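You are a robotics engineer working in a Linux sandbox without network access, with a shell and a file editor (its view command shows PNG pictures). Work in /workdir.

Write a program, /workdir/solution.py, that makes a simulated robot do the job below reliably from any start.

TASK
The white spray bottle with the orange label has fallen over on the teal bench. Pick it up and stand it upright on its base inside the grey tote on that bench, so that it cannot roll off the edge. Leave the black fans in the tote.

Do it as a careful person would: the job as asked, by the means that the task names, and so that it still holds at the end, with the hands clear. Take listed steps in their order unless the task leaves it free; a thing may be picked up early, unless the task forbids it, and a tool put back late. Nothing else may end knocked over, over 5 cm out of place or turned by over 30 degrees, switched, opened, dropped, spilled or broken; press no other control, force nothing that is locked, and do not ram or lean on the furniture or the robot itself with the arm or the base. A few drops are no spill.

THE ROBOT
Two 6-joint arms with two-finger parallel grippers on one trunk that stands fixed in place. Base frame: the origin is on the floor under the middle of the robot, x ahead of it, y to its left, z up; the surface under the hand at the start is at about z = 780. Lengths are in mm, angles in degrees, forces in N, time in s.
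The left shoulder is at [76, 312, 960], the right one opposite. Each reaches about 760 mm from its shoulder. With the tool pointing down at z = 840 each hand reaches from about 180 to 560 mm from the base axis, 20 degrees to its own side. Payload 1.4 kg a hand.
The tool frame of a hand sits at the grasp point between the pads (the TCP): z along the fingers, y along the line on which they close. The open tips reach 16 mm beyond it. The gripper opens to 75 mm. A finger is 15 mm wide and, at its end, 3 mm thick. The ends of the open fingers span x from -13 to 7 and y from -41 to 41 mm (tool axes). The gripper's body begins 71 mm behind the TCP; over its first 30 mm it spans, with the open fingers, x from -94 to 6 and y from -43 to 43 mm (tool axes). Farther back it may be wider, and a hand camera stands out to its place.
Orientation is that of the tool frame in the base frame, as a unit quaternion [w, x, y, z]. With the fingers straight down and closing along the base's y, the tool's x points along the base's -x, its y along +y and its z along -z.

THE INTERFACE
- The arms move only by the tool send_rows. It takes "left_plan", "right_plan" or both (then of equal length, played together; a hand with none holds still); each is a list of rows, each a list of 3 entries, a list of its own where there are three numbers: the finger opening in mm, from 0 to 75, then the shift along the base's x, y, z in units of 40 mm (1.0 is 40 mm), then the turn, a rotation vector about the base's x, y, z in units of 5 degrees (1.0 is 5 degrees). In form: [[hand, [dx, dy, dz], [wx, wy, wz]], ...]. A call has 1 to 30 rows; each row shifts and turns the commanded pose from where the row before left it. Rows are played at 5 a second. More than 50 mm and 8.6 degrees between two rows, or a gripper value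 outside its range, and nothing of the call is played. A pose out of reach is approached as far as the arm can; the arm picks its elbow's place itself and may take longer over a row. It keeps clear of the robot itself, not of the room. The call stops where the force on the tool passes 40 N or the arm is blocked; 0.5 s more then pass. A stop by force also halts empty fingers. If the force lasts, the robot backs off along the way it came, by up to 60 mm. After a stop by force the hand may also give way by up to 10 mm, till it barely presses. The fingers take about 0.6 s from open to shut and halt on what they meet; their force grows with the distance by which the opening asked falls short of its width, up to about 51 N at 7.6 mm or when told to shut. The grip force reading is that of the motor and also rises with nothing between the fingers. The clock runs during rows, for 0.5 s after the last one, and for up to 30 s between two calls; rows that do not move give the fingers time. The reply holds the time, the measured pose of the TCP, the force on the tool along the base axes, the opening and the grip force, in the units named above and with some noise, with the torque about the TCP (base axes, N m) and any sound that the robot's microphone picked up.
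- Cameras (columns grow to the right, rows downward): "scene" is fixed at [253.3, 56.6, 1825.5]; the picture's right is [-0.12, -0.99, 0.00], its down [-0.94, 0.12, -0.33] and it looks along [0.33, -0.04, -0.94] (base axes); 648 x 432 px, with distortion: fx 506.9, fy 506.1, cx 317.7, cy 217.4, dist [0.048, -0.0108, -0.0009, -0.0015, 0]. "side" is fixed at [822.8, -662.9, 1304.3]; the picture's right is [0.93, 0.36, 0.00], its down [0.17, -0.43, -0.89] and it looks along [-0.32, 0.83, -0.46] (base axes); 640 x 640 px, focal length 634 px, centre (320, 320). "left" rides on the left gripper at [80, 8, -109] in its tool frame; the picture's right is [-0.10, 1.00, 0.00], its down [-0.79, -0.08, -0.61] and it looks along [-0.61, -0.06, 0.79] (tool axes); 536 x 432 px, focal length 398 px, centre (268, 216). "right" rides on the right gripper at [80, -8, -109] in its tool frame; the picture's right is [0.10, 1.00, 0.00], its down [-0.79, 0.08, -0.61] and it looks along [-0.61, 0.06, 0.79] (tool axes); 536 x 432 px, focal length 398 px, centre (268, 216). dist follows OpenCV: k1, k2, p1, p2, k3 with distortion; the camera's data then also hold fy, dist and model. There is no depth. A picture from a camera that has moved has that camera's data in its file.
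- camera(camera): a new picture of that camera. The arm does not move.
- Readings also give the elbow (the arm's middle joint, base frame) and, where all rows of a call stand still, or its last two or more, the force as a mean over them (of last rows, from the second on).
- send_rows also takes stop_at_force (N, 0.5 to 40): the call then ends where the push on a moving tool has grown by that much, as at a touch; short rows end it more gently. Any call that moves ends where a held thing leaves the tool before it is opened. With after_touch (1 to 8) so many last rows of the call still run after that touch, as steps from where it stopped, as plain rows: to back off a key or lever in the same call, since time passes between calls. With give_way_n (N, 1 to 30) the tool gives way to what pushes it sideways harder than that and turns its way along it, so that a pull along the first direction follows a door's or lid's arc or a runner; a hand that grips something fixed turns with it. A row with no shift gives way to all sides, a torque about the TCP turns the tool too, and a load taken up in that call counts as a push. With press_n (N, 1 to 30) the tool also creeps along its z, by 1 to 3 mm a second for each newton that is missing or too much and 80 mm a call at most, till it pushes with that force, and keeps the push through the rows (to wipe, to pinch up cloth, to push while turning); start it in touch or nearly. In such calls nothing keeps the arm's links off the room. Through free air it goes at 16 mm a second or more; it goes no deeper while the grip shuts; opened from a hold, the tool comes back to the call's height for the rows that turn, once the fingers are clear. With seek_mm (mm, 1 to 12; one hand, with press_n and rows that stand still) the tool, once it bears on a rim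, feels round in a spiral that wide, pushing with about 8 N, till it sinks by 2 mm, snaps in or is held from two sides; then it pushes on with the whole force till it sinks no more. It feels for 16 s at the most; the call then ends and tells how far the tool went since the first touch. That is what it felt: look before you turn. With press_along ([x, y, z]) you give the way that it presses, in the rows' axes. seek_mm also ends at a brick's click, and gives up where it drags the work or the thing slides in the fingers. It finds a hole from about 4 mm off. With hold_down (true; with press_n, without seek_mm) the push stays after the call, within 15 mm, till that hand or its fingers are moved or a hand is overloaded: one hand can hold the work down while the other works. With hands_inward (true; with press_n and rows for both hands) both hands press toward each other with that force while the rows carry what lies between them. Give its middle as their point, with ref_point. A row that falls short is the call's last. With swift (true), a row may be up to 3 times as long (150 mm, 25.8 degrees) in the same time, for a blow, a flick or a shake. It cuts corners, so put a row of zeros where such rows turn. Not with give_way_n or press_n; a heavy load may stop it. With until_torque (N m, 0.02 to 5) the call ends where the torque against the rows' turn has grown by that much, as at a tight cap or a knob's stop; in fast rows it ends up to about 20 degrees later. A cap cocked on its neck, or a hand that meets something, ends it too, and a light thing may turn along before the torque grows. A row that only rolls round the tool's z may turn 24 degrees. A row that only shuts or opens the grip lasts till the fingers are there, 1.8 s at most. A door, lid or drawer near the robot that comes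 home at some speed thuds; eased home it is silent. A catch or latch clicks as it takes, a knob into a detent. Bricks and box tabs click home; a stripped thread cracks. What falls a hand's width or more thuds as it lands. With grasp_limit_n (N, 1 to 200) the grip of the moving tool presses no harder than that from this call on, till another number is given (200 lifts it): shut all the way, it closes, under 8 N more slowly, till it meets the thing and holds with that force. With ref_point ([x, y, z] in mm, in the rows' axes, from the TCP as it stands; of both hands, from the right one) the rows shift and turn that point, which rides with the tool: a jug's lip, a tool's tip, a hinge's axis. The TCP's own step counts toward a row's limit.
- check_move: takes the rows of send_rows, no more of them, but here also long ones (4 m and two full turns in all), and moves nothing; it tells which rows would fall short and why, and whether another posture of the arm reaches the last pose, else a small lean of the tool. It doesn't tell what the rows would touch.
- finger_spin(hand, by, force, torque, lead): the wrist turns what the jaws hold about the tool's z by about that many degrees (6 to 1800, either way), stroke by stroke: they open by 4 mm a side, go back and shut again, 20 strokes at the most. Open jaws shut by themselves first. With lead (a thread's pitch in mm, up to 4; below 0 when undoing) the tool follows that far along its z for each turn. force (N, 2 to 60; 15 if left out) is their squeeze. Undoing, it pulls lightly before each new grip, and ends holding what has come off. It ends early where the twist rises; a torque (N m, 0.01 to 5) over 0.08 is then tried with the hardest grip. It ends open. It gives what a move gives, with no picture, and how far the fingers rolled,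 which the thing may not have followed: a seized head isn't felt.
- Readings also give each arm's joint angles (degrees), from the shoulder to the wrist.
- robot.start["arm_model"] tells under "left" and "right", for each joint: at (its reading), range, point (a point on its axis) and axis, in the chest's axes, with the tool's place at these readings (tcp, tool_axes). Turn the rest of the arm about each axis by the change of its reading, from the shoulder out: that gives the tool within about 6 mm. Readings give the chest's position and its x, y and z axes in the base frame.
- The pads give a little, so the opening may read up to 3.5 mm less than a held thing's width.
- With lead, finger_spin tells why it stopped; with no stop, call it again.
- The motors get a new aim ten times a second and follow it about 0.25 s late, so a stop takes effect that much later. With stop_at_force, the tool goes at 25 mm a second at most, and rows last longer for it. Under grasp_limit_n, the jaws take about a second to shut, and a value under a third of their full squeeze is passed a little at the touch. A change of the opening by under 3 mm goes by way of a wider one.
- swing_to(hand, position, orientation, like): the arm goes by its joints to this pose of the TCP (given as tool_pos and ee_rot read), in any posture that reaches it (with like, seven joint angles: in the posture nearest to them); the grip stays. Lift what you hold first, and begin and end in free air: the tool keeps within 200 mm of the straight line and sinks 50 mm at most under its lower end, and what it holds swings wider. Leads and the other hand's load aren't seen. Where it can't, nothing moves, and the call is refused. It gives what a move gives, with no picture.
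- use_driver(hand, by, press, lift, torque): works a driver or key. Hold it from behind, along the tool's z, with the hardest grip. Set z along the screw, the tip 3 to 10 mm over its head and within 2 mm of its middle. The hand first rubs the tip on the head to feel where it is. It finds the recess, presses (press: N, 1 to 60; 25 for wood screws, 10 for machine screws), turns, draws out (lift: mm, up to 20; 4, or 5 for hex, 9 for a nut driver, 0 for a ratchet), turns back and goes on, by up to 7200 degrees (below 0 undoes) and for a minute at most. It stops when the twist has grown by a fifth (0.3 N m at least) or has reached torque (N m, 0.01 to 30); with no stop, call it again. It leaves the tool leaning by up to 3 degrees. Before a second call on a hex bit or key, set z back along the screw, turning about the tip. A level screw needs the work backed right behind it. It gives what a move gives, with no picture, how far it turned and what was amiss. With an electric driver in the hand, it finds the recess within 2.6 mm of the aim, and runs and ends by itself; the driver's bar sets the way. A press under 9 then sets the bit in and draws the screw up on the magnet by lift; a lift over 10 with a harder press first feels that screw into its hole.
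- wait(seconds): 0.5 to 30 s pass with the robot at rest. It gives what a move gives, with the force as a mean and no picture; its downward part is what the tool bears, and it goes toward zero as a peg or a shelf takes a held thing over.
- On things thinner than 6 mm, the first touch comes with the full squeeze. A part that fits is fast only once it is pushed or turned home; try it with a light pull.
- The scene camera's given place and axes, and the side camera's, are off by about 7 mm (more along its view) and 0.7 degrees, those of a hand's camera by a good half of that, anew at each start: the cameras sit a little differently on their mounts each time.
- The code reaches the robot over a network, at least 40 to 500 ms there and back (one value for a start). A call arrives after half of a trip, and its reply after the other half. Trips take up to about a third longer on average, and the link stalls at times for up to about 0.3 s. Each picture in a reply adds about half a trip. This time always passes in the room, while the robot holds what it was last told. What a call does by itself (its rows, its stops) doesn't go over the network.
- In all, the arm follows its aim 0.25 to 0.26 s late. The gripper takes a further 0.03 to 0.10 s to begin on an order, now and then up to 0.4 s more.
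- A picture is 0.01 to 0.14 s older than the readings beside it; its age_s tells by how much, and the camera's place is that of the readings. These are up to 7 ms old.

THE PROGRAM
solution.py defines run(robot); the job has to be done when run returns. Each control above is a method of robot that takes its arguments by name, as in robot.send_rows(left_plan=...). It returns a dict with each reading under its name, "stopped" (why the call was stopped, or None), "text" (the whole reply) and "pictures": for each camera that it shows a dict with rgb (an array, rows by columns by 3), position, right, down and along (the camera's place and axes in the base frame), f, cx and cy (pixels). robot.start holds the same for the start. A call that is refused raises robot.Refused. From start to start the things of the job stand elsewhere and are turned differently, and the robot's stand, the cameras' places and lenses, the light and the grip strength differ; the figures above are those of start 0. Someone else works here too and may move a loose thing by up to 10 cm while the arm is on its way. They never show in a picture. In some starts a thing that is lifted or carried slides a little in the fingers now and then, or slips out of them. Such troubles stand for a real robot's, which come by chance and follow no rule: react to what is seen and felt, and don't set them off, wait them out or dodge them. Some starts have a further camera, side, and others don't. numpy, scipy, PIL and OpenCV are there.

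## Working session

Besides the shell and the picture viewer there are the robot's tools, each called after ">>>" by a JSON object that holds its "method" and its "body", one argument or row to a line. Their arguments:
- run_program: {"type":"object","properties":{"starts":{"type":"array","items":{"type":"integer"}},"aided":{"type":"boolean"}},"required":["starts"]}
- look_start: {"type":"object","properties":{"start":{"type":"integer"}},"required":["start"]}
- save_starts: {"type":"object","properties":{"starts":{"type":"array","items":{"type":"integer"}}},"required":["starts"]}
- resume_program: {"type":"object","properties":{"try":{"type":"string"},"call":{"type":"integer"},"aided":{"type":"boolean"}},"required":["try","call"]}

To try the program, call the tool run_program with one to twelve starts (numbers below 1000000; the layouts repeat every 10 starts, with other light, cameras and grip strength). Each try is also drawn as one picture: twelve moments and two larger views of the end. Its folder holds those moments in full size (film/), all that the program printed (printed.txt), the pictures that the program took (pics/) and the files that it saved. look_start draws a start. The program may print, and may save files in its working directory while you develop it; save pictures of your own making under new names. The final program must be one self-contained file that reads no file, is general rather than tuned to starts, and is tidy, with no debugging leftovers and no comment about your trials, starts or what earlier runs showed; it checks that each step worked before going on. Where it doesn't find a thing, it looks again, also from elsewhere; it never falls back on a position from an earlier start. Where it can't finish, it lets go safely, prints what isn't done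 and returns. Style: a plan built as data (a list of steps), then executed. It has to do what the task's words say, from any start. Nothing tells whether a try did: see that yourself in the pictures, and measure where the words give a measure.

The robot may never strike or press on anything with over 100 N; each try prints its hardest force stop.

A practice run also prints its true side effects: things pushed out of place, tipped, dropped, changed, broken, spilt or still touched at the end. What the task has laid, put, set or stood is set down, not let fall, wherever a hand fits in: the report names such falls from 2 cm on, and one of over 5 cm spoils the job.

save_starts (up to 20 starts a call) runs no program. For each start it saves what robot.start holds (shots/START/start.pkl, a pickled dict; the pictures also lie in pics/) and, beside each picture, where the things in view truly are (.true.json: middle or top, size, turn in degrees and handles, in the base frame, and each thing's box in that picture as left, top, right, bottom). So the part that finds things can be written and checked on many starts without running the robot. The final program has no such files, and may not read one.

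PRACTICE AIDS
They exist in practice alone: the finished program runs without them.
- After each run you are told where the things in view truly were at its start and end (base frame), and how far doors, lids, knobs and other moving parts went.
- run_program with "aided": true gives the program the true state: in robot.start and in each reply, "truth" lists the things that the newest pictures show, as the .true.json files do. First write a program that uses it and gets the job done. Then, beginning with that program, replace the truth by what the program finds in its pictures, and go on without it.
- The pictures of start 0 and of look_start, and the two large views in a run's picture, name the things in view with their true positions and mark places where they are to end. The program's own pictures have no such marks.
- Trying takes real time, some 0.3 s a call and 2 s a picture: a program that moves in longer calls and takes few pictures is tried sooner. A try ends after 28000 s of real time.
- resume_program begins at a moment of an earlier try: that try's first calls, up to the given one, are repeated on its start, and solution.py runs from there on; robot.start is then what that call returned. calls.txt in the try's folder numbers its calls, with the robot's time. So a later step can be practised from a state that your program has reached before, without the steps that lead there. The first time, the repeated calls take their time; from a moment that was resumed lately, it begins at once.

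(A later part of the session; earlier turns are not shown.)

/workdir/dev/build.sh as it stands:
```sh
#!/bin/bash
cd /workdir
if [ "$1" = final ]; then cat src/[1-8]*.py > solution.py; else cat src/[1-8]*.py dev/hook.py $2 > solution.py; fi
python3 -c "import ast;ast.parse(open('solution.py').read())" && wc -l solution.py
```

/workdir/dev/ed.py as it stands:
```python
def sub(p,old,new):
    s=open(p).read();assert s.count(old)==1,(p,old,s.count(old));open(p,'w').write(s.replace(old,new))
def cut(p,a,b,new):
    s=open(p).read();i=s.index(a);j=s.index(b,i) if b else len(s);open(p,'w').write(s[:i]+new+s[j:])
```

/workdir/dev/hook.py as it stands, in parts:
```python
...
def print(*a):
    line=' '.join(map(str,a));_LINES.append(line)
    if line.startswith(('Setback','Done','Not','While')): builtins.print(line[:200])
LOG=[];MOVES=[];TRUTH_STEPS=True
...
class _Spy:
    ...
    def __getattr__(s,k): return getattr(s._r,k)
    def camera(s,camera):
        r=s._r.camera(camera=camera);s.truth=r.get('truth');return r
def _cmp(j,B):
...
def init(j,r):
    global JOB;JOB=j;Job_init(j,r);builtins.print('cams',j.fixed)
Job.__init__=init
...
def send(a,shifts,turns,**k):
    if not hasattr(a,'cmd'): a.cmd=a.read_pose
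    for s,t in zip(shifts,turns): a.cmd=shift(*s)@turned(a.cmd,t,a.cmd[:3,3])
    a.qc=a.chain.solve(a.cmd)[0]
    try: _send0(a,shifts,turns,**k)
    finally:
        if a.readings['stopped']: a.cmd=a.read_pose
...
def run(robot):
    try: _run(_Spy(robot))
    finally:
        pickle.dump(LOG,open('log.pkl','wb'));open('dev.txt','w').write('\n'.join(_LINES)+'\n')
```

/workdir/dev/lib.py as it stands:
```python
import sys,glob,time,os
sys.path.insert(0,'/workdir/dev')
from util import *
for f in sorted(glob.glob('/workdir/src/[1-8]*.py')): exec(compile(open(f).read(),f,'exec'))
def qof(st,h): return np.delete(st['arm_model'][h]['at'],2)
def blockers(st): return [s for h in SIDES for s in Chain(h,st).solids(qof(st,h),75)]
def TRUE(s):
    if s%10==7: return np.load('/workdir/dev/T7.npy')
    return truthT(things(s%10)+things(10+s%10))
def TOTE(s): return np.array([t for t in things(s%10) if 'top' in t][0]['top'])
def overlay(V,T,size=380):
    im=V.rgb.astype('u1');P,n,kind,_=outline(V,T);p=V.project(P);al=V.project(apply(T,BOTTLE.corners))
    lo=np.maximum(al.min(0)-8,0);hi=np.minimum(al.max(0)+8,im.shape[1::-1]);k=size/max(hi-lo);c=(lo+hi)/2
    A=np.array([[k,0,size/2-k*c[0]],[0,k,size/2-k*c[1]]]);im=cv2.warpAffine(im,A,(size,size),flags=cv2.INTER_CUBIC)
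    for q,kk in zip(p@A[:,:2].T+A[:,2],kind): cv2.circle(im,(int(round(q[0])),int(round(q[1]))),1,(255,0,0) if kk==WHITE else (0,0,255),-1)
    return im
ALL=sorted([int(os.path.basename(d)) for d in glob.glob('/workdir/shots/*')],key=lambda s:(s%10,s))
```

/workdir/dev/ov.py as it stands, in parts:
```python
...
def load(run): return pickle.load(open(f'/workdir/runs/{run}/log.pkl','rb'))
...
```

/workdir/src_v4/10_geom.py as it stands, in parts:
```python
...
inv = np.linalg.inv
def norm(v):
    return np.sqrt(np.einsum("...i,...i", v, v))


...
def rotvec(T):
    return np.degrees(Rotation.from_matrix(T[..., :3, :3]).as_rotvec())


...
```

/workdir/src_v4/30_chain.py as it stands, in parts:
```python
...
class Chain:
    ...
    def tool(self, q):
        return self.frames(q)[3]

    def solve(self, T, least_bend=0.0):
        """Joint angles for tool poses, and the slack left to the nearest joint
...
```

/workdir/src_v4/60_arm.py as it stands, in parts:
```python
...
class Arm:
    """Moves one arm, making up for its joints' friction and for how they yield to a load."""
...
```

>>> {"method": "run_program", "body": {
  "starts": [60,61,62,63,64,65,66,67,71,74,76,77],
  "aided": true
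}}

```text
start 60: the program ran to its end; ended at 109 s after 41 calls; force stops 0; side effects: none; picture: runs/026_start60/film.png
truly, at the start (base frame, mm): spray bottle middle [512.0, 100.0, 915.0], turned 0.0 degrees; grey fan tote 3 top [763.0, 0.0, 784.0], turned 0.0 degrees; spare fan middle [820.0, 2.0, 793.0], turned 45.0 degrees; spray bottle trigger middle [476.0, 100.0, 1005.0], turned to -0.0 degrees (shut 0.0, open 20.0)
truly, at the end (base frame, mm): spray bottle middle [702.0, 105.0, 919.0], turned 30.0 degrees; grey fan tote 3 top [763.0, 0.0, 784.0], turned 0.0 degrees; spare fan middle [820.0, 2.0, 793.0], turned 45.0 degrees
truly, parts that move: spray bottle trigger turns from 0 (shut) to 20 (open) degrees: -0 at the start, -0 to -0 on the way, -0 at the end
cams ['scene', 'side']
Done: the bottle stands upright in the tote.

start 61: the program ran to its end; ended at 155 s after 54 calls; force stops 0; side effects: none; picture: runs/026_start61/film.png
truly, at the start (base frame, mm): spray bottle middle [340.0, 204.0, 833.0], turned -78.0 degrees; grey fan tote 3 top [730.0, 43.0, 784.0], turned 0.0 degrees; spare fan middle [787.0, 45.0, 793.0], turned 45.0 degrees; spray bottle trigger middle [249.0, 207.0, 799.0], turned to -0.0 degrees (shut 0.0, open 20.0)
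truly, at the end (base frame, mm): spray bottle middle [675.0, 82.0, 919.0], turned 31.0 degrees; grey fan tote 3 top [730.0, 43.0, 784.0], turned 0.0 degrees; spare fan middle [787.0, 45.0, 793.0], turned 45.0 degrees
truly, parts that move: spray bottle trigger turns from 0 (shut) to 20 (open) degrees: -0 at the start, -0 to -0 on the way, -0 at the end
cams ['scene', 'side']
Done: the bottle stands upright in the tote.

start 62: the program ran to its end; ended at 99 s after 41 calls; force stops 0; side effects: none; picture: runs/026_start62/film.png
truly, at the start (base frame, mm): spray bottle middle [512.0, 150.0, 915.0], turned 0.0 degrees; grey fan tote 3 top [745.0, 50.0, 784.0], turned 0.0 degrees; spare fan middle [802.0, 52.0, 793.0], turned 45.0 degrees; spray bottle trigger middle [476.0, 150.0, 1005.0], turned to -0.0 degrees (shut 0.0, open 20.0)
truly, at the end (base frame, mm): spray bottle middle [683.0, 151.0, 919.0], turned -60.0 degrees; grey fan tote 3 top [745.0, 50.0, 784.0], turned 0.0 degrees; spare fan middle [802.0, 52.0, 793.0], turned 45.0 degrees
truly, parts that move: spray bottle trigger turns from 0 (shut) to 20 (open) degrees: -0 at the start, -0 to -0 on the way, -0 at the end
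cams ['scene', 'side']
Done: the bottle stands upright in the tote.

start 63: the program ran to its end; ended at 101 s after 38 calls; force stops 0; side effects: none; picture: runs/026_start63/film.png
truly, at the start (base frame, mm): spray bottle middle [562.0, 200.0, 915.0], turned 0.0 degrees; grey fan tote 3 top [730.0, -56.0, 784.0], turned 0.0 degrees; spare fan middle [787.0, -54.0, 793.0], turned 45.0 degrees; spray bottle trigger middle [526.0, 200.0, 1005.0], turned to -0.0 degrees (shut 0.0, open 20.0)
truly, at the end (base frame, mm): spray bottle middle [667.0, 31.0, 919.0], turned -75.0 degrees; grey fan tote 3 top [730.0, -56.0, 784.0], turned 0.0 degrees; spare fan middle [787.0, -54.0, 793.0], turned 45.0 degrees
truly, parts that move: spray bottle trigger turns from 0 (shut) to 20 (open) degrees: -0 at the start, -0 to -0 on the way, -0 at the end
cams ['scene', 'side']
Done: the bottle stands upright in the tote.

start 64: the program ran to its end; ended at 181 s after 58 calls; force stops 0; side effects: none; picture: runs/026_start64/film.png
truly, at the start (base frame, mm): spray bottle middle [352.0, 197.0, 833.0], turned -77.0 degrees; grey fan tote 3 top [730.0, 264.0, 784.0], turned 0.0 degrees; spare fan middle [787.0, 266.0, 793.0], turned 45.0 degrees; spray bottle trigger middle [261.0, 200.0, 799.0], turned to -0.0 degrees (shut 0.0, open 20.0)
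truly, at the end (base frame, mm): spray bottle middle [673.0, 233.0, 919.0], turned -45.0 degrees; grey fan tote 3 top [730.0, 264.0, 784.0], turned 0.0 degrees; spare fan middle [787.0, 266.0, 793.0], turned 45.0 degrees; spray bottle trigger middle [647.0, 259.0, 1009.0], turned to -0.0 degrees (shut 0.0, open 20.0)
truly, parts that move: spray bottle trigger turns from 0 (shut) to 20 (open) degrees: -0 at the start, -0 to -0 on the way, -0 at the end
cams ['scene', 'side']
Done: the bottle stands upright in the tote.

start 65: the program ran to its end; ended at 229 s after 80 calls; force stops 0; side effects: none; picture: runs/026_start65/film.png
truly, at the start (base frame, mm): spray bottle middle [612.0, 150.0, 915.0], turned 0.0 degrees; grey fan tote 3 top [780.0, -114.0, 784.0], turned 0.0 degrees; spare fan middle [837.0, -112.0, 793.0], turned 45.0 degrees; spray bottle trigger middle [576.0, 150.0, 1005.0], turned to -0.0 degrees (shut 0.0, open 20.0); grey fan tote 3 middle [780.0, -114.0, 840.0], turned 90.0 degrees
truly, at the end (base frame, mm): spray bottle middle [719.0, -161.0, 919.0], turned 60.0 degrees; grey fan tote 3 top [780.0, -114.0, 784.0], turned 0.0 degrees; spare fan middle [837.0, -112.0, 793.0], turned 45.0 degrees
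truly, parts that move: spray bottle trigger turns from 0 (shut) to 20 (open) degrees: -0 at the start, -0 to -0 on the way, -0 at the end
cams ['scene', 'side']
Done: the bottle stands upright in the tote.

start 66: the program ran to its end; ended at 240 s after 94 calls; force stops 0; side effects: none; picture: runs/026_start66/film.png
truly, at the start (base frame, mm): spray bottle middle [397.0, 199.0, 833.0], turned -77.0 degrees; grey fan tote 3 top [780.0, 153.0, 784.0], turned 0.0 degrees; spare fan middle [837.0, 155.0, 793.0], turned 45.0 degrees; spray bottle trigger middle [305.0, 202.0, 799.0], turned to -0.0 degrees (shut 0.0, open 20.0)
truly, at the end (base frame, mm): spray bottle middle [725.0, 228.0, 919.0], turned -60.0 degrees; grey fan tote 3 top [780.0, 153.0, 784.0], turned 0.0 degrees; spare fan middle [837.0, 155.0, 793.0], turned 45.0 degrees
truly, parts that move: spray bottle trigger turns from 0 (shut) to 20 (open) degrees: -0 at the start, -0 to -0 on the way, -0 at the end
cams ['scene', 'side']
Setback: the move was stopped in row 20 (left hand): the arm was blocked; the commanded pose is now the measured one
While backing off: the move was stopped in row 21 (left hand): the arm was blocked; the commanded pose is now the measured one
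Done: the bottle stands upright in the tote.

start 67: the program ran to its end; ended at 191 s after 57 calls; force stops 0; side effects: none; picture: runs/026_start67/film.png
truly, at the start (base frame, mm): spray bottle middle [754.0, 185.0, 868.0], turned -85.0 degrees; grey fan tote 3 top [708.0, 50.0, 784.0], turned 0.0 degrees; spare fan middle [765.0, 51.0, 793.0], turned 46.0 degrees
truly, at the end (base frame, mm): spray bottle middle [616.0, 182.0, 919.0], turned -84.0 degrees; grey fan tote 3 top [709.0, 63.0, 784.0], turned 2.0 degrees; spare fan middle [772.0, 63.0, 793.0], turned 47.0 degrees; spray bottle trigger middle [612.0, 218.0, 1009.0], turned to -0.0 degrees (shut 0.0, open 20.0)
truly, parts that move: spray bottle trigger turns from 0 (shut) to 20 (open) degrees: -0 at the start, -0 to -0 on the way, -0 at the end
cams ['scene', 'side']
Done: the bottle stands upright in the tote.

start 71: the program ran to its end; ended at 151 s after 53 calls; force stops 0; side effects: none; picture: runs/026_start71/film.png
truly, at the start (base frame, mm): spray bottle middle [340.0, 204.0, 833.0], turned -78.0 degrees; grey fan tote 3 top [730.0, 43.0, 784.0], turned 0.0 degrees; spare fan middle [787.0, 45.0, 793.0], turned 45.0 degrees; spray bottle trigger middle [249.0, 207.0, 799.0], turned to -0.0 degrees (shut 0.0, open 20.0)
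truly, at the end (base frame, mm): spray bottle middle [681.0, 104.0, 919.0], turned 30.0 degrees; grey fan tote 3 top [730.0, 43.0, 784.0], turned 0.0 degrees; spare fan middle [787.0, 45.0, 793.0], turned 45.0 degrees
truly, parts that move: spray bottle trigger turns from 0 (shut) to 20 (open) degrees: -0 at the start, -0 to -0 on the way, -0 at the end
cams ['scene', 'side']
Done: the bottle stands upright in the tote.

start 74: the program ran to its end; ended at 165 s after 55 calls; force stops 0; side effects: none; picture: runs/026_start74/film.png
truly, at the start (base frame, mm): spray bottle middle [352.0, 197.0, 833.0], turned -77.0 degrees; grey fan tote 3 top [730.0, 264.0, 784.0], turned 0.0 degrees; spare fan middle [787.0, 266.0, 793.0], turned 45.0 degrees; spray bottle trigger middle [261.0, 200.0, 799.0], turned to -0.0 degrees (shut 0.0, open 20.0)
truly, at the end (base frame, mm): spray bottle middle [677.0, 299.0, 919.0], turned 45.0 degrees; grey fan tote 3 top [730.0, 264.0, 784.0], turned 0.0 degrees; spare fan middle [787.0, 266.0, 793.0], turned 45.0 degrees; spray bottle trigger middle [651.0, 273.0, 1009.0], turned to -0.0 degrees (shut 0.0, open 20.0)
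truly, parts that move: spray bottle trigger turns from 0 (shut) to 20 (open) degrees: -0 at the start, -0 to -0 on the way, -0 at the end
cams ['scene', 'side']
Done: the bottle stands upright in the tote.

start 76: the program ran to its end; ended at 248 s after 84 calls; force stops 0; side effects: none; picture: runs/026_start76/film.png
truly, at the start (base frame, mm): spray bottle middle [397.0, 199.0, 833.0], turned -77.0 degrees; grey fan tote 3 top [780.0, 153.0, 784.0], turned 0.0 degrees; spare fan middle [837.0, 155.0, 793.0], turned 45.0 degrees; spray bottle trigger middle [305.0, 202.0, 799.0], turned to -0.0 degrees (shut 0.0, open 20.0)
truly, at the end (base frame, mm): spray bottle middle [721.0, 196.0, 919.0], turned -59.0 degrees; grey fan tote 3 top [780.0, 153.0, 784.0], turned 0.0 degrees; spare fan middle [837.0, 155.0, 793.0], turned 45.0 degrees
truly, parts that move: spray bottle trigger turns from 0 (shut) to 20 (open) degrees: -0 at the start, -0 to -0 on the way, -0 at the end
cams ['scene', 'side']
Setback: the move was stopped in row 22 (left hand): the arm was blocked; the commanded pose is now the measured one
Done: the bottle stands upright in the tote.

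start 77: the program ran to its end; ended at 221 s after 73 calls; force stops 1, the hardest at 40 N; side effects: none; picture: runs/026_start77/film.png
truly, at the start (base frame, mm): spray bottle middle [754.0, 185.0, 868.0], turned -85.0 degrees; grey fan tote 3 top [708.0, 50.0, 784.0], turned 0.0 degrees; spare fan middle [765.0, 51.0, 793.0], turned 46.0 degrees
truly, at the end (base frame, mm): spray bottle middle [601.0, 194.0, 919.0], turned -87.0 degrees; grey fan tote 3 top [705.0, 70.0, 784.0], turned 2.0 degrees; spare fan middle [768.0, 68.0, 793.0], turned 46.0 degrees; spray bottle trigger middle [599.0, 230.0, 1009.0], turned to -0.0 degrees (shut 0.0, open 20.0)
truly, parts that move: spray bottle trigger turns from 0 (shut) to 20 (open) degrees: -0 at the start, -0 to -0 on the way, -0 at the end
cams ['scene', 'side']
Setback: the move was stopped in row 8 (left hand): the force on the tool passed its limit at 40 N (the readings are from after the stop); the commanded pose is now the measured one
Done: the bottle stands upright in the tote.
```

```bash
cd /workdir; for s in 66 76; do grep -A1 -E "carry it over|^Setback|^While|lower it" runs/026_start$s/dev.txt | grep -E "move|Setback|While" | sed 's/gap [0-9.]*//' | cut -c1-245; echo; done; for s in 60 61 62 63 64 65 71 74; do grep -A1 "carry it over" runs/026_start$s/dev.txt | grep move | sed 's/.*model/model/' ; done; grep -B1 -A1 "^Setback" runs/026_start77/dev.txt | cut -c1-220;  grep -A1 "slide the" runs/026_start[67]7/dev.txt | cut -c1-220
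```

```text
     move l t=131.3 n=8 w=8.0 at [ 650.  163. 1147.] err [ -4.1  -2.4 -47.7] [-0.4 11.4 -2. ] dq [-0.1  1.5  1.7  7.6 -2.1  0.8]  model [ 1.5  1.7  7.6 -1.2] q [-1. 40. 57. -6. 27.  2.] lag [ 3.2  2.6  7.4 -0.8]
Setback: the move was stopped in row 20 (left hand): the arm was blocked; the commanded pose is now the measured one
     move l t=148.0 n=72 w=0.0 at [ 526.  203. 1020.] err [-0.3  4.8 -7.8] [  0.5   3.4 -23.2] dq [-12.7   1.2  -3.2   5.8 -35.9  -1.3] 
While backing off: the move was stopped in row 21 (left hand): the arm was blocked; the commanded pose is now the measured one
     move l t=153.2 n=2 w=0.0 at [ 527.  203. 1022.] err [ 0.3  0.3 -8.5] [0.7 2.  0.2] dq [ 0.2  0.4 -0.6  2.6  0.5 -0.6] 
     move l t=209.2 n=8 w=8.0 at [ 669.  221. 1190.] err [-2.9 -0.7  5.7] [-0.4 -0.2 -0.1] dq [-0.  -0.6  0.3 -0.7 -0.   1. ]  model [ 3.6  2.6  7.8 -1.7] q [ -7.  42.  52. -20.  25.   5.] lag [ 3.8  0.8  7.3 -1.4]
     move l t=220.4 n=8 w=8.0 at [ 712.  210. 1063.] err [ 1.2  0.9 -2.6] [0.  0.3 0.4] dq [-0.   0.2 -0.1  0.2  0.3 -0.1]  model [3.7 2.4 6.3 0.2] q [-5. 59. 41. -8. 25. -2.] lag [ 3.3  0.9  5.2 -0.6]

     move l t=132.6 n=8 w=8.0 at [ 661.  189. 1141.] err [ -2.1  -1.9 -45.3] [-1.1 10.7 -1.6] dq [-0.1  1.8  1.4  6.5 -1.7  1.1]  model [ 1.8  1.4  6.5 -1. ] q [-4. 43. 53. -5. 25.  1.] lag [ 3.1  1.8  7.5 -0.9]
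Setback: the move was stopped in row 22 (left hand): the arm was blocked; the commanded pose is now the measured one
     move l t=153.9 n=72 w=0.0 at [ 499.  192. 1014.] err [ -3.9   2.1 -13.5] [2.6 2.3 0.5] dq [ 0.4  0.2  0.6  1.8  1.  -1.7] 
     move l t=217.1 n=8 w=8.0 at [ 662.  188. 1190.] err [-4.2  0.4  4.9] [ 0.  -0.2 -0.6] dq [-0.2 -0.6  0.2 -0.1 -0.7  0.4]  model [ 3.6  2.6  7.9 -1.5] q [ -4.  41.  53. -17.  26.   4.] lag [ 3.4 -3.5  4.   0.4]
     move l t=226.2 n=8 w=8.0 at [ 706.  179. 1061.] err [-0.   1.4  1.2] [0.1 0.2 0.1] dq [-0.1 -0.  -0.5  1.   0.  -0.3]  model [3.7 2.4 6.6 0.3] q [-2. 56. 47. -9. 28. -3.] lag [-0.5  3.3 -1.   0.4]

model [3.8 2.6 8.3 1.2] q [ 30.  47.  42.  -8. 150.  -2.] lag [3.2 1.9 8.3 1.1]
model [ 3.5  2.6  8.3 -0.3] q [ 34.  36.  51.   5. 152.  10.] lag [ 2.7  2.4  8.1 -0.3]
model [ 3.7  2.6  8.2 -0.9] q [-1. 43. 47. -8. 30.  2.] lag [ 3.2  1.9  7.6 -1. ]
model [ 3.7  2.5  7.8 -1.6] q [ 10.  44.  47. -15.  25.   5.] lag [ 2.9  1.8  8.3 -1.3]
model [3.5 2.5 7.9 0.2] q [-6. 38. 50.  4. 39. -1.] lag [ 2.9  2.3  7.8 -0.1]
model [ 2.9  2.5  7.1 -2.4] q [ 48.  16.  89.  14. 135.  20.] lag [ 1.8  2.4  6.8 -2. ]
model [ 3.7  2.6  8.1 -1.4] q [ -3.  46.  45. -12.  27.   3.] lag [ 3.1  2.4  7.7 -0.9]
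model [ 3.5  2.6  8.2 -0.6] q [ 31.  37.  48.  10. 151.  12.] lag [ 2.7  2.6  7.5 -0.4]
model [ 3.4  2.5  7.9 -1.1] q [ 13.  33.  51.  16. 148.  12.] lag [ 3.   1.7  7.9 -1.4]
     move l t=164.2 n=7 w=0.0 at [454. 165. 864.] err [-113.9  -30.2   -1.7] [ 1.9  0.8 11.3] dq [ 16.1 -13.   18.    2.9  24.6  13.8] gap 57.8
Setback: the move was stopped in row 8 (left hand): the force on the tool passed its limit at 40 N (the readings are from after the stop); the commanded pose is now the measured one
     fingers (58.0,) gap 57.8 force 0.0 at [454. 165. 864.]
runs/026_start67/dev.txt:Step: slide the tote
runs/026_start67/dev.txt-     move l t=67.6 n=7 w=0.0 at [518. 223. 877.] err [ 1.5 -0.4  0.7] [-0.1 -0.3 -0.2] dq [-0.1  0.1 -0.  -0.5 -0.3 -0.2] gap 11.6
--
runs/026_start67/dev.txt:Step: slide the tote
runs/026_start67/dev.txt-     move l t=178.9 n=7 w=0.0 at [555. 196. 863.] err [-7.2  0.5 -3.2] [ 0.9  1.8 -0. ] dq [ 0.3 -0.8  0.4  2.4  0.5 -0.2] gap 57.6
--
runs/026_start77/dev.txt:Step: slide the tote
runs/026_start77/dev.txt-     move l t=62.5 n=7 w=0.0 at [525. 237. 879.] err [2.8 5.6 2.8] [ 1.7 -0.3 -0.3] dq [-0.5  0.1 -0.1 -0.8  0.3 -2.1] gap 11.7
--
runs/026_start77/dev.txt:Step: slide the tote
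runs/026_start77/dev.txt-     move l t=164.2 n=7 w=0.0 at [454. 165. 864.] err [-113.9  -30.2   -1.7] [ 1.9  0.8 11.3] dq [ 16.1 -13.   18.    2.9  24.6  13.8] gap 57.8
--
runs/026_start77/dev.txt:Step: slide the tote
runs/026_start77/dev.txt-     move l t=210.2 n=7 w=0.0 at [551. 197. 852.] err [-16.6   2.5 -12.8] [1.7 4.2 0.6] dq [ 0.7 -1.   1.1  4.3  1.3  0.2] gap 57.8
```

```bash
cd /workdir; python3 - <<'E'
exec(open('dev/ed.py').read())
sub('dev/hook.py',"""    def camera(s,camera):
""","""    def send_rows(s,**k):
        r=s._r.send_rows(**k);CALLS.append((k,{a:b for a,b in r.items() if a not in('pictures','truth')},getattr(s,'qc',None)));return r
    def camera(s,camera):
""")
sub('dev/hook.py',"LOG=[];","CALLS=[];LOG=[];")
sub('dev/hook.py',"    a.qc=a.chain.solve(a.cmd)[0]\n","    a.robot.qc=a.qc=a.chain.solve(a.cmd)[0]\n")
sub('dev/hook.py',"pickle.dump(LOG,open('log.pkl','wb'));","pickle.dump(LOG,open('log.pkl','wb'));pickle.dump(CALLS,open('calls.pkl','wb'));")
sub('dev/hook.py',";builtins.print('cams',j.fixed)","\n    if len(j.fixed)<2: builtins.print('NO SIDE CAMERA')")
E
dev/build.sh dev
```

```text
1751 solution.py
```

>>> {"method": "run_program", "body": {
  "starts": [76,77],
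  "aided": true
}}

```text
start 76: the program ran to its end; ended at 195 s after 63 calls; force stops 0; side effects: none; picture: runs/027_start76/film.png
truly, at the start (base frame, mm): spray bottle middle [397.0, 199.0, 833.0], turned -77.0 degrees; grey fan tote 3 top [780.0, 153.0, 784.0], turned 0.0 degrees; spare fan middle [837.0, 155.0, 793.0], turned 45.0 degrees; spray bottle trigger middle [305.0, 202.0, 799.0], turned to -0.0 degrees (shut 0.0, open 20.0)
truly, at the end (base frame, mm): spray bottle middle [717.0, 195.0, 919.0], turned -60.0 degrees; grey fan tote 3 top [780.0, 153.0, 784.0], turned 0.0 degrees; spare fan middle [837.0, 155.0, 793.0], turned 45.0 degrees
truly, parts that move: spray bottle trigger turns from 0 (shut) to 20 (open) degrees: -0 at the start, -0 to -0 on the way, -0 at the end
Done: the bottle stands upright in the tote.

start 77: the program ran to its end; ended at 209 s after 57 calls; force stops 0; side effects: none; picture: runs/027_start77/film.png
truly, at the start (base frame, mm): spray bottle middle [754.0, 185.0, 868.0], turned -85.0 degrees; grey fan tote 3 top [708.0, 50.0, 784.0], turned 0.0 degrees; spare fan middle [765.0, 51.0, 793.0], turned 46.0 degrees
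truly, at the end (base frame, mm): spray bottle middle [613.0, 194.0, 919.0], turned -85.0 degrees; grey fan tote 3 top [710.0, 70.0, 784.0], turned 1.0 degrees; spare fan middle [774.0, 67.0, 793.0], turned 45.0 degrees; spray bottle trigger middle [611.0, 230.0, 1009.0], turned to -0.0 degrees (shut 0.0, open 20.0)
truly, parts that move: spray bottle trigger turns from 0 (shut) to 20 (open) degrees: -0 at the start, -0 to -0 on the way, -0 at the end
Done: the bottle stands upright in the tote.
```

```bash
cd /workdir; cat > dev/calls.py <<'E'
from lib import *
import pickle
np.set_printoptions(suppress=True,linewidth=220,precision=1)
def show(run,t0=0,t1=1e9):
    C=pickle.load(open(f'/workdir/runs/{run}/calls.pkl','rb'))
    for k,r,qc in C:
        h='left' if 'left_plan' in k else 'right'
        if t0<=r['t']<=t1:
            rows=k[h+'_plan'];S=np.array([x[1] for x in rows])*40;W=np.array([x[2] for x in rows])*5
            print(r['t'],h,len(rows),'sum',S.sum(0),W.sum(0),'last5',S[-5:].sum(0),W[-5:].sum(0),'lag',np.delete(r[h+'_joint angles'],2)-qc,'F',r[h+'_wrist_force'],r['stopped'])
    return C
if __name__=='__main__': show(sys.argv[1],*map(float,sys.argv[2:]))
E
grep -A1 "carry it over" runs/027_start76/dev.txt | cut -c1-250; cd dev; python3 calls.py 027_start76 115 175; grep -E " 1[23][0-9]\.[0-9] s" ../runs/027_start76/calls.txt ../runs/026_start76/calls.txt
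```

```text
Step: carry it over the spot
     move l t=165.3 n=8 w=8.0 at [ 658.  191. 1188.] err [-2.9 -2.6 -0.5] [ 0.1 -0.2 -0.8] dq [ 0.2 -0.3  0.7 -0.7 -0.6  0.1] gap 23.9 model [ 3.6  2.6  7.9 -1.9] q [ -4.  40.  57. -22.  26.   7.] lag [ 2.7  2.4  8.  -1.4]
119.7 left 14 sum [ 100.4 -173.3   -6.9] [ 10.5 -29.7 -29.5] last5 [ 10.9 -58.8  -1.3] [ 0.4 -9.1 -8.4] lag [-0.2  0.2 -0.2  0.5  0.  -0.1] F [2.3, -0.2, 3.9] None
123.3 left 14 sum [ -17.6 -100.  -130. ] [ -3.1 -13.8 -15. ] last5 [ -9.8   2.  -65. ] [ 0.3  0.  -0.6] lag [-0.  -0.8 -0.3  0.9  0.4  0. ] F [2.3, -0.1, 2.8] None
128.5 left 9 sum [ 62.9 -17.7  23.5] [ 1.7 -4.2  1.9] last5 [38.7 -6.7  3.5] [ 0.6 -0.9  0.3] lag [ 0.4 -0.2  1.  -0.2  0.6  0.2] F [-6.2, 1.9, -0.3] None
131.6 left 7 sum [51.2 -5.7  1.1] [ 0.2 -0.4 -0.1] last5 [41.  -4.6  1.9] [-0.1 -0.6 -0. ] lag [ 0.2 -0.4  0.9 -0.1  0.1 -0. ] F [-2.8, 0.7, -0.5] None
133.7 left 3 sum [-5.7 -2.  -5.5] [-0.6 -0.3  0.1] last5 [-5.7 -2.  -5.5] [-0.6 -0.3  0.1] lag [-0.2 -0.3 -0.6  0.5  0.1 -0.1] F [0.3, 0.9, 2.6] None
135.1 left 3 sum [-2.   0.2 -7.5] [0.8 1.5 0.1] last5 [-2.   0.2 -7.5] [0.8 1.5 0.1] lag [-0.2 -0.3 -0.3 -0.3 -0.2  0.2] F [1.1, -0.3, 2.4] None
137.3 left 3 sum [-0.3 -2.8  4.6] [-0.3 -1.5 -0.3] last5 [-0.3 -2.8  4.6] [-0.3 -1.5 -0.3] lag [-0.2 -0.4  0.   0.  -0.   0.1] F [-0.5, 0.3, 1.9] None
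140.1 left 4 sum [0. 0. 0.] [0. 0. 0.] last5 [0. 0. 0.] [0. 0. 0.] lag [-0.2 -0.4  0.   0.   0.1  0.1] F [-1.3, 0.3, 1.5] None
145.5 left 19 sum [ 7.6  4.6 73.3] [  4.5 -13.  -20.6] last5 [1.1 0.8 1.2] [ 2.  -0.4 -4.7] lag [ 0.2  1.3  3.3  7.9  0.8 -0.6] F [-4.0, 0.2, -6.4] None
151.1 left 24 sum [ 3.5  2.9 -9.5] [ 11.1   1.8 -30.3] last5 [-2.2 -0.2 -7.4] [-0.1  1.2  0. ] lag [ 0.   1.8  1.9  5.9 -0.2 -0.1] F [2.2, -0.6, -6.3] None
156.8 left 21 sum [ -6.2   0.9 144.7] [-0.7 -0.4  1.2] last5 [  7.3   0.7 -17. ] [-0.2  2.4 -0. ] lag [ 0.1  1.6  2.2  6.3 -0.4 -0.2] F [-3.6, -0.3, -9.6] None
165.3 left 22 sum [147.8  -0.5  24.5] [ -2.7 -13.8   1. ] last5 [ 0.9 -0.8 -8.5] [ 0.3  1.1 -0.5] lag [-0.3  2.4  3.1  7.2 -2.1  0.9] F [-3.2, 0.5, -6.6] None
172.3 left 20 sum [  59.2  -12.5 -124.8] [ 1.2 11.6 -0. ] last5 [ 0.5  0.  -8. ] [-0.   1.1 -0. ] lag [-0.3  2.3  3.   6.3 -0.7  0.1] F [-4.9, -0.2, -7.1] None
../runs/027_start76/calls.txt:28 123.3 s send_rows
../runs/027_start76/calls.txt:29 123.5 s camera
../runs/027_start76/calls.txt:30 124.5 s camera
../runs/027_start76/calls.txt:31 128.5 s send_rows
../runs/027_start76/calls.txt:32 128.8 s camera
../runs/027_start76/calls.txt:33 131.6 s send_rows
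../runs/027_start76/calls.txt:34 131.8 s camera
../runs/027_start76/calls.txt:35 133.7 s send_rows
../runs/027_start76/calls.txt:36 135.1 s send_rows
../runs/027_start76/calls.txt:37 135.3 s camera
../runs/027_start76/calls.txt:38 137.3 s send_rows
../runs/027_start76/calls.txt:39 137.5 s camera
../runs/026_start76/calls.txt:39 124.8 s send_rows
../runs/026_start76/calls.txt:40 125.1 s camera
../runs/026_start76/calls.txt:41 125.7 s camera
../runs/026_start76/calls.txt:42 126.1 s camera
../runs/026_start76/calls.txt:43 132.6 s send_rows
../runs/026_start76/calls.txt:44 138.6 s send_rows
```

```bash
cd /workdir; for r in runs/026_start* runs/027_start76 runs/023_start56; do awk -v r=$r '/skew/{match($0,/skew \[[^]]*\]/);sk=substr($0,RSTART,RLENGTH)} /Step: carry it over/{getline; match($0,/at \[[^]]*\]/);at=substr($0,RSTART,RLENGTH); match($0,/model.*/); l=substr($0,RSTART); getline; print r, sk, at, l, ($1=="Setback:"?"BLOCKED":"")}' $r/dev.txt; done | cut -c6-; cd dev; python3 - <<'E'
from calls import *
C=pickle.load(open('/workdir/runs/027_start76/calls.pkl','rb'))
print([r['text'] for k,r,q in C if abs(r['t']-165.3)<.1][0][:1500])
E
```

```text
026_start60 skew [ 1.6 -0.3  0.8] at [ 665.  113. 1187.] model [3.8 2.6 8.3 1.2] q [ 30.  47.  42.  -8. 150.  -2.] lag [3.2 1.9 8.3 1.1] 
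026_start61 skew [-0.4  0.8 -0.5] at [ 618.  100. 1195.] model [ 3.5  2.6  8.3 -0.3] q [ 34.  36.  51.   5. 152.  10.] lag [ 2.7  2.4  8.1 -0.3] 
026_start62 skew [ 0.9  2.4 -4.8] at [ 667.  161. 1196.] model [ 3.7  2.6  8.2 -0.9] q [-1. 43. 47. -8. 30.  2.] lag [ 3.2  1.9  7.6 -1. ] 
026_start63 skew [ 1.  -0.3 -1.2] at [ 626.   51. 1191.] model [ 3.7  2.5  7.8 -1.6] q [ 10.  44.  47. -15.  25.   5.] lag [ 2.9  1.8  8.3 -1.3] 
026_start64 skew [ 2.7 -0.6 -4.6] at [ 672.  233. 1192.] model [3.5 2.5 7.9 0.2] q [-6. 38. 50.  4. 39. -1.] lag [ 2.9  2.3  7.8 -0.1] 
026_start65 skew [-0.  -0.6  2.3] at [ 473.   -5. 1074.] model [ 2.9  2.5  7.1 -2.4] q [ 48.  16.  89.  14. 135.  20.] lag [ 1.8  2.4  6.8 -2. ] 
026_start65 skew [ 4.   3.3 -2.5] at [ 674. -179. 1188.] model [ 3.7  2.6  8.1 -1.4] q [ -3.  46.  45. -12.  27.   3.] lag [ 3.1  2.4  7.7 -0.9] 
026_start66 skew [ 7.2 -3.2  0.6] at [ 650.  163. 1147.] model [ 1.5  1.7  7.6 -1.2] q [-1. 40. 57. -6. 27.  2.] lag [ 3.2  2.6  7.4 -0.8] BLOCKED
026_start66 skew [ 2.6 -1.6  3.4] at [ 669.  221. 1190.] model [ 3.6  2.6  7.8 -1.7] q [ -7.  42.  52. -20.  25.   5.] lag [ 3.8  0.8  7.3 -1.4] 
026_start71 skew [0.6 1.9 0.7] at [ 626.  124. 1196.] model [ 3.5  2.6  8.2 -0.6] q [ 31.  37.  48.  10. 151.  12.] lag [ 2.7  2.6  7.5 -0.4] 
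026_start74 skew [-0.3 -0.3 -5.1] at [ 637.  303. 1194.] model [ 3.4  2.5  7.9 -1.1] q [ 13.  33.  51.  16. 148.  12.] lag [ 3.   1.7  7.9 -1.4] 
026_start76 skew [ 7.  -1.6  0.4] at [ 661.  189. 1141.] model [ 1.8  1.4  6.5 -1. ] q [-4. 43. 53. -5. 25.  1.] lag [ 3.1  1.8  7.5 -0.9] BLOCKED
026_start76 skew [ 4.6 -1.9  2.3] at [ 662.  188. 1190.] model [ 3.6  2.6  7.9 -1.5] q [ -4.  41.  53. -17.  26.   4.] lag [ 3.4 -3.5  4.   0.4] 
027_start76 skew [ 5.5 -2.4  1.9] at [ 658.  191. 1188.] model [ 3.6  2.6  7.9 -1.9] q [ -4.  40.  57. -22.  26.   7.] lag [ 2.7  2.4  8.  -1.4] 
023_start56 skew [ 4.  -2.4  2.8] at [ 677.  199. 1140.] model [ 2.3  1.4  6.9 -1.5] q [-5. 48. 46. -7. 24.  5.] BLOCKED
023_start56 skew [ 4.6 -2.3  2.5] at [ 673.  195. 1191.] model [ 3.7  2.6  7.9 -1.5] q [ -4.  45.  46. -14.  26.   4.] 
t: 165.3
left_tool_pos: [665.1, 194.7, 1204.4]
left_ee_rot: [0.705, 0.384, 0.518, -0.295]
left_wrist_force: [-3.2, 0.5, -6.6]
left_ft_torque: [0.04, 0.13, 0.03]
left_finger_gap: 23.9
left_grasp_force: 52.0
left_joint angles: [-4.1, 40.2, 0.0, 56.6, -27.7, 28.2, 4.7]
left_elbow: [248.0, 316.9, 1161.8]
right_tool_pos: [307.0, -474.1, 1152.2]
right_ee_rot: [0.329, 0.284, 0.894, -0.108]
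right_wrist_force: [0.7, -0.4, 0.2]
right_ft_torque: [-0.02, -0.02, 0.0]
right_finger_gap: 74.8
right_grasp_force: 0.0
right_joint angles: [-34.9, -10.4, 0.0, 79.4, 70.5, 90.6, 0.2]
right_elbow: [35.2, -282.5, 1216.7]
left joints allow a turn about the tool's z of: [120.0, -60.0]
chest position: [0.1, -0.0, 960.0]
chest axes: [[1.0, 0.0, -0.0002], [0.0, 1.0, -0.0001], [0.0002, 0.0001, 1.0]]
```

```bash
cd /workdir; for r in runs/023_start5[1346] runs/026_start{61,64,66,76,62,65} runs/027_start76; do echo $r $(grep -oE "Step: (lift|tip|lower)|skew \[[^]]*\]" $r/dev.txt | sed 's/Step: //;s/skew //' | tr -s ' '); done | cut -c6-; cat runs/026_start66/dev.txt | grep -A22 -m1 "pinch it firmly" | cut -c1-250
```

```text
023_start51 [-1.1 2.4 1.2] tip [-0.4 0.7 0.9] [-0.3 1.2 1. ] lift [-0.3 1.3 1.7] lift [-0.2 1.6 1.5] lift [0.3 1.5 1.6] [1.1 1.4 1.4] lower [1.7 0.4 0.1]
023_start53 [-1.3 -0.7 -0.9] lift [ 3. 0. -3.6] [ 5.4 0.1 -5.9] lower [ 3.7 0.8 -4.7]
023_start54 [ 0.1 0.6 -2.8] tip [ 0.3 0.6 -2.8] tip [-1.8 -1.4 -4.2] [-0.5 -1.8 -3.8] [ 0.4 -1.1 -3.2] lift [-1.4 -2. -5.3] [-0.5 -2. -4.6] lower [-0.2 -1.8 -3.7]
023_start56 [ 1.5 -2. 4. ] tip [ 3.5 -2.2 4.3] [ 3.5 -2.5 3. ] lift [ 4. -2.4 2.8] [ 3.6 -2.5 3.1] lift [ 4.6 -2.3 2.5] [ 6.2 -2.2 1.2] lower [ 5.6 -2. 1.2]
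026_start61 [-0.8 2.8 0.9] tip [0.4 1.6 0.7] [0. 0.1 0.9] lift [-0.4 0.8 -0.5] [-1.1 0.7 -1.9] lower [-1.2 1.2 -1.4]
026_start64 [-0.6 1.8 -2.4] tip [-1.3 0.1 -2.6] [-0.7 -0.3 -2.5] [ 1.1 -0.2 -3.5] lift [ 2.7 -0.6 -4.6] [ 3.1 -0.3 -4.4] lower [ 3. 0. -4.7]
026_start66 [ 3.1 -2.3 5.2] tip [ 3.1 -2.3 5.2] [ 2.1 -3.4 3.8] [ 2.8 -2.2 2.7] lift [ 7.2 -3.2 0.6] [ 2.6 -1.6 3.4] lift [ 2.6 -1.6 3.4] [ 6.8 -3.1 1.3] [ 6.3 -2.5 1.4] lower [ 5.9 -2.2 1.6]
026_start76 [ 2.8 -1.2 4.5] tip [ 3.1 -2.2 4.1] [ 3.3 -1.4 3.1] lift [ 7. -1.6 0.4] [ 3. -1.6 2.8] lift [ 4.6 -1.9 2.3] [ 5.9 -2.2 1.5] lower [ 4.7 -1.5 1.7]
026_start62 [-3.1 2.2 -1.2] lift [ 0.9 2.4 -4.8] [-0.8 2.1 -2.3] [-0.9 2.1 -2.4] lower [-0.6 2.5 -3.3]
026_start65 [-1.1 -0.9 1.9] lift [-0. -0.6 2.3] [ 0.1 -0.7 2.1] lower [-0.5 -0.3 2.2] [-0.4 1.8 -1. ] lift [ 4. 3.3 -2.5] [ 3.6 2.8 -1.5] [ 3.6 2.7 -1.5] lower [ 2.7 3.4 -1.1]
027_start76 [ 2.8 -1.1 4.6] tip [ 3.1 -2.2 4.1] [ 4.1 -1. 3.1] lift [ 5.5 -2.4 1.9] [ 6. -2.3 1.4] lower [ 5.2 -1.8 1.6]
Step: pinch it firmly
     fingers (0, 200.0) gap 23.8 force 51.7 at [ 527.  198. 1028.]
     sight a=0.89 moved [-0.9  1.5  0.3] [ 0.1 -0.7 -0.6] tcp_b [ -4.9  -0.3 248.3] z_b [57.3 -0.2 -0.8] | err head [-9. -8.  0.] base [-8. -5.  0.] rot [ 0.7 -0.1 -0.2] true tilt 0.8
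Step: lift it
     move l t=119.9 n=9 w=8.0 at [ 530.  206. 1055.] err [-0.3  1.5  1.5] [-0.1  0.3 -0.2] dq [-0.3 -0.  -0.4  0.7 -0.5  0.1] gap 23.8 model [2.6 2.2 5.9 0.1] q [ -8.  17. 113. -39.  20.  -1.] lag [1.9 2.2 5.  0.8]
     sight a=0.87 moved [-0.2 -0.7  0.3] [-0.   0.   0.2] tcp_b [ -5.4   0.2 248. ] z_b [57.3 -0.4 -0.8] | err head [ -8. -12.   1.] base [ -2. -10.   1.] rot [ 0.6 -1.4  0.4] true tilt 1.8
     move l t=125.0 n=8 w=8.0 at [ 532.  204. 1190.] err [ 1.8 -0.5 -3.1] [-0.1  0.2  0.1] dq [ 0.1  0.3  0.4 -0.8  0.2  0.3] gap 23.8 model [2.6 2.3 5.9 0.1] q [ -7.  12.  89. -10.  20.  -0.] lag [ 1.9  1.9  5.7 -0.3]
     sight a=0.87 moved [-0.4  0.9 -5.8] [-1.  -0.5 -0.1] tcp_b [ -4.3   0.1 253.8] z_b [57.3 -0.3 -1.9] | err head [ -8. -13.   2.] base [ -1. -17.   2.] rot [-0.8 -1.6 -0.3] true tilt 1.2
     observe [521. 194. 927.] up [ 2.  1. 57.] yaw -63 skew [ 7.2 -3.2  0.6] offs [[-9.0, -13.0, -10.0], [-19.0, -19.0, -8.0]] fans 3 tote [764. 138.] | err head [-14. -14.  -8.] base [-17. -16.  -7.] rot [-0.5  0.8 -1.3] true tilt 1.2
Step: choose its spot
   way 0.71 left seat [ -2.   0. 253.] az 0 ang 90.0->90.0 end [700. 152. 784.] up [ 0.  0. 57.] yaw -60 top 945 lean 10 0s
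Step: carry it over the spot
     move l t=131.3 n=8 w=8.0 at [ 650.  163. 1147.] err [ -4.1  -2.4 -47.7] [-0.4 11.4 -2. ] dq [-0.1  1.5  1.7  7.6 -2.1  0.8] gap 23.8 model [ 1.5  1.7  7.6 -1.2] q [-1. 40. 57. -6. 27.  2.] lag [ 3.2  2.6  7.4 -0.8]
Setback: the move was stopped in row 20 (left hand): the arm was blocked; the commanded pose is now the measured one
     move l t=148.0 n=72 w=0.0 at [ 526.  203. 1020.] err [-0.3  4.8 -7.8] [  0.5   3.4 -23.2] dq [-12.7   1.2  -3.2   5.8 -35.9  -1.3] gap 23.8
While backing off: the move was stopped in row 21 (left hand): the arm was blocked; the commanded pose is now the measured one
     move l t=153.2 n=2 w=0.0 at [ 527.  203. 1022.] err [ 0.3  0.3 -8.5] [0.7 2.  0.2] dq [ 0.2  0.4 -0.6  2.6  0.5 -0.6] gap 23.8
     fingers (75.0,) gap 74.7 force 0.1 at [ 526.  203. 1027.]
     move l t=158.1 n=8 w=0.0 at [ 432.  256. 1065.] err [2.3 0.5 3.3] [-0.3 -0.1  0.5] dq [ 0.2  0.2 -0.6  0.1  0.7  0.5] gap 74.7
     move l t=163.3 n=1 w=0.0 at [ 310.  476. 1147.] err [ 0.4  1.3 -1.2] [-0.3  0.4 -0.3] dq [-0.3  0.6 -0.4  0.4 -0.4 -0.4] gap 74.7
   look True scene tote (array([774., 152.]), 0.4, [[832.0, 151.0], [842.0, 28.0], [846.0, 271.0]]) bottle [526. 206. 780.] up [ 0.  0. 57.] yaw -28 | err head [-8. -3. -0.] base [-9. -2. -0.] rot [0.1 0.3 0.5] true tilt 0.3 10s
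   way 1.09 left seat [ -2.   0. 249.] az 0 ang 90.0->90.0 end [710. 165. 784.] up [ 0.  0. 57.] yaw -60 top 945 lean 10 2s
Step: go near the bottle
```

```bash
cd /workdir; grep -E " 1(5[5-9]|6[0-7])\.[0-9] s" runs/027_start76/calls.txt; cd dev; python3 - <<'E'
from calls import *
C=pickle.load(open('/workdir/runs/027_start76/calls.pkl','rb'))
for k,r,q in C:
    if abs(r['t']-165.3)<.1 or abs(r['t']-156.8)<.1: print(r['t'],q.round(2).tolist())
E
grep -A8 "Step: lift" /workdir/runs/027_start76/dev.txt | cut -c1-230
```

```text
45 156.8 s send_rows
46 157.1 s camera
47 158.0 s camera
48 158.4 s camera
49 165.3 s send_rows
50 165.5 s camera
51 166.3 s camera
52 166.7 s camera
156.8 [-5.76, 1.1, 96.89, -23.91, 25.98, -0.78]
165.3 [-3.83, 37.83, 53.55, -34.95, 30.29, 3.84]
Step: lift it
     move l t=151.1 n=9 w=8.0 at [ 498.  190. 1051.] err [-1.7 -0.4  1.1] [-0.2  0.4 -0.7] dq [-0.1 -0.  -0.3  0.3 -0.8  0.5] gap 23.9 model [ 2.5  2.2  6.4 -0.2] q [ -6.  10. 124. -45.  23.   2.] lag [1.7 2.3 5.6 0.7]
     sight a=0.87 moved [-0.  -0.5 -0.5] [ 0.5 -0.2  0. ] tcp_b [ -6.9   1.9 247.8] z_b [57.3  0.1  0.3] | err head [ -7. -12.   0.] base [ -5. -13.   0.] rot [-0.2 -0.4  1.6] true tilt 0.1
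     move l t=156.8 n=8 w=8.0 at [ 500.  192. 1193.] err [0.5 1.2 0.2] [0.  0.2 0.5] dq [-0.1 -0.1 -0.1  0.6  0.5 -0.2] gap 23.9 model [ 2.5  2.4  6.4 -0.2] q [ -6.   3.  99. -13.  25.   2.] lag [ 1.7  2.3  5.9 -0.8]
     sight a=0.90 moved [-0.1 -0.3  0.5] [-0.2  0.  -0.1] tcp_b [ -7.1   2.2 247.4] z_b [57.3  0.3  0.1] | err head [ -7. -12.   2.] base [ -5. -16.   2.] rot [-1.1 -0.6  1.4] true tilt 0.7
     observe [498. 183. 942.] up [-0. -0. 57.] yaw -61 skew [ 5.5 -2.4  1.9] offs [[-7.0, -25.0, 0.0], [-12.0, -13.0, 6.0]] fans 3 tote [769. 140.] | err head [-11. -13.  -2.] base [-10. -16.  -2.] rot [-0.6 -0.3  0.1] true tilt 0
Step: choose its spot
   way 0.65 left seat [ -2.   0. 253.] az 0 ang 90.0->90.0 end [705. 178. 784.] up [ 0.  0. 57.] yaw -60 top 945 lean 10 0s
Step: carry it over the spot
```

```bash
cd /workdir; cat > /tmp/exp.py <<'E'

def run(robot):
    a=Arm(robot,'left');a.opening=0.0
    far=a.tool[0,3]>600
    a.cmd=a.chain.tool(np.array([-3.83,37.83,53.55,-34.95,30.29,3.84] if far else [-5.76,1.1,96.89,-23.91,25.98,-0.78]))
    sk=np.array([0,0,0,3.5,-2.2,3.8])
    def rep(tag):
        q=a.q;T=a.chain.tool(q+sk);R=a.read_pose
        builtins.print(tag,'q',q.round(),'lag',q-a.qc,'read err %.0f mm %.1f deg'%(norm((R-a.cmd)[:3,3]),norm(rotvec(R@inv(a.cmd)))),'with skew %.0f mm %.1f deg'%(norm((T-a.cmd)[:3,3]),norm(rotvec(T@inv(a.cmd)))))
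    a.robot=_Spy(robot)
    def go(shift_,ang,n):
        a.send(np.tile(np.array(shift_)/n,(n,1)),np.tile([0,0,ang/n],(n,1)))
    try:
        if MODE==1 and not far: go([0,0,0],135,24);rep('other side')
        for i in range(30):
            go([0,0,0],(-2.5 if MODE==1 else 2.0),2);rep(i)
    except Setback as e: builtins.print('STOP',e,'cmd q',a.qc)
E
(cat /tmp/exp.py; echo "MODE=0") > /tmp/exp0.py; (cat /tmp/exp.py; echo "MODE=1") > /tmp/exp1.py; dev/build.sh dev /tmp/exp0.py
```

```text
1769 solution.py
```

>>> {"method": "resume_program", "body": {
  "try": "runs/027_start76",
  "call": 45,
  "aided": true
}}

```text
start 76: the program ran to its end; ended at 170 s after 12 calls; force stops 0; side effects: spray is still touched; picture: runs/028_start76/film.png
truly, at the start (base frame, mm): spray bottle middle [397.0, 199.0, 833.0], turned -77.0 degrees; grey fan tote 3 top [780.0, 153.0, 784.0], turned 0.0 degrees; spare fan middle [837.0, 155.0, 793.0], turned 45.0 degrees; spray bottle trigger middle [305.0, 202.0, 799.0], turned to -0.0 degrees (shut 0.0, open 20.0)
truly, at the end (base frame, mm): spray bottle middle [469.0, 216.0, 997.0], turned -38.0 degrees; grey fan tote 3 top [780.0, 153.0, 784.0], turned 0.0 degrees; spare fan middle [837.0, 155.0, 793.0], turned 45.0 degrees; spray bottle trigger middle [468.0, 226.0, 1094.0], turned to -0.0 degrees (shut 0.0, open 20.0); grey fan tote 3 middle [780.0, 153.0, 840.0], turned 90.0 degrees
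truly, parts that move: spray bottle trigger turns from 0 (shut) to 20 (open) degrees: -0 at the start, -0 to -0 on the way, -0 at the end
0 q [ -5.   3. 100. -17.  28.  -2.] lag [-0.2  2.8  2.2  5.4 -0.4  0.1] read err 52 mm 10.5 deg with skew 61 mm 17.6 deg
1 q [ -5.   2. 100. -15.  31.  -4.] lag [-0.3  3.1  1.8  6.1 -0.3 -0. ] read err 55 mm 11.0 deg with skew 64 mm 18.0 deg
2 q [ -5.   1. 101. -14.  33.  -4.] lag [-0.4  3.2  2.   5.4 -0.5  0.6] read err 56 mm 11.1 deg with skew 65 mm 18.1 deg
3 q [ -4.  -0. 102. -12.  36.  -5.] lag [-0.4  3.   2.1  6.7 -0.   0.1] read err 60 mm 11.9 deg with skew 69 mm 18.8 deg
4 q [ -3.  -1. 103. -11.  39.  -7.] lag [-0.4  3.   1.9  7.   0.1 -0.2] read err 60 mm 11.7 deg with skew 70 mm 18.5 deg
5 q [ -2.  -2. 103. -10.  41.  -7.] lag [-0.3  3.   1.9  7.2  0.1  0.1] read err 62 mm 12.1 deg with skew 72 mm 18.8 deg
6 q [ -2.  -3. 104.  -9.  44.  -7.] lag [-0.4  3.   2.1  7.   0.3  0.5] read err 63 mm 12.4 deg with skew 74 mm 19.0 deg
7 q [ -1.  -4. 105.  -8.  47.  -8.] lag [-0.4  3.   2.4  7.1  0.   0.4] read err 67 mm 12.8 deg with skew 78 mm 19.3 deg
8 q [ -0.  -5. 105.  -7.  50.  -9.] lag [-0.4  3.1  1.8  7.8 -0.1  0.3] read err 66 mm 12.9 deg with skew 78 mm 19.3 deg
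9 q [  1.  -6. 106.  -6.  53.  -9.] lag [-0.2  2.8  2.6  7.6  0.5  0.4] read err 70 mm 13.2 deg with skew 82 mm 19.4 deg
10 q [  2.  -7. 107.  -6.  56. -10.] lag [-0.2  2.7  2.4  7.8  0.5  0.4] read err 70 mm 13.2 deg with skew 82 mm 19.3 deg
STOP the move was stopped in row 2 (left hand): the arm was blocked; the commanded pose is now the measured one cmd q [  3.2  -9.9 104.7 -13.   58.4 -10.9]
```

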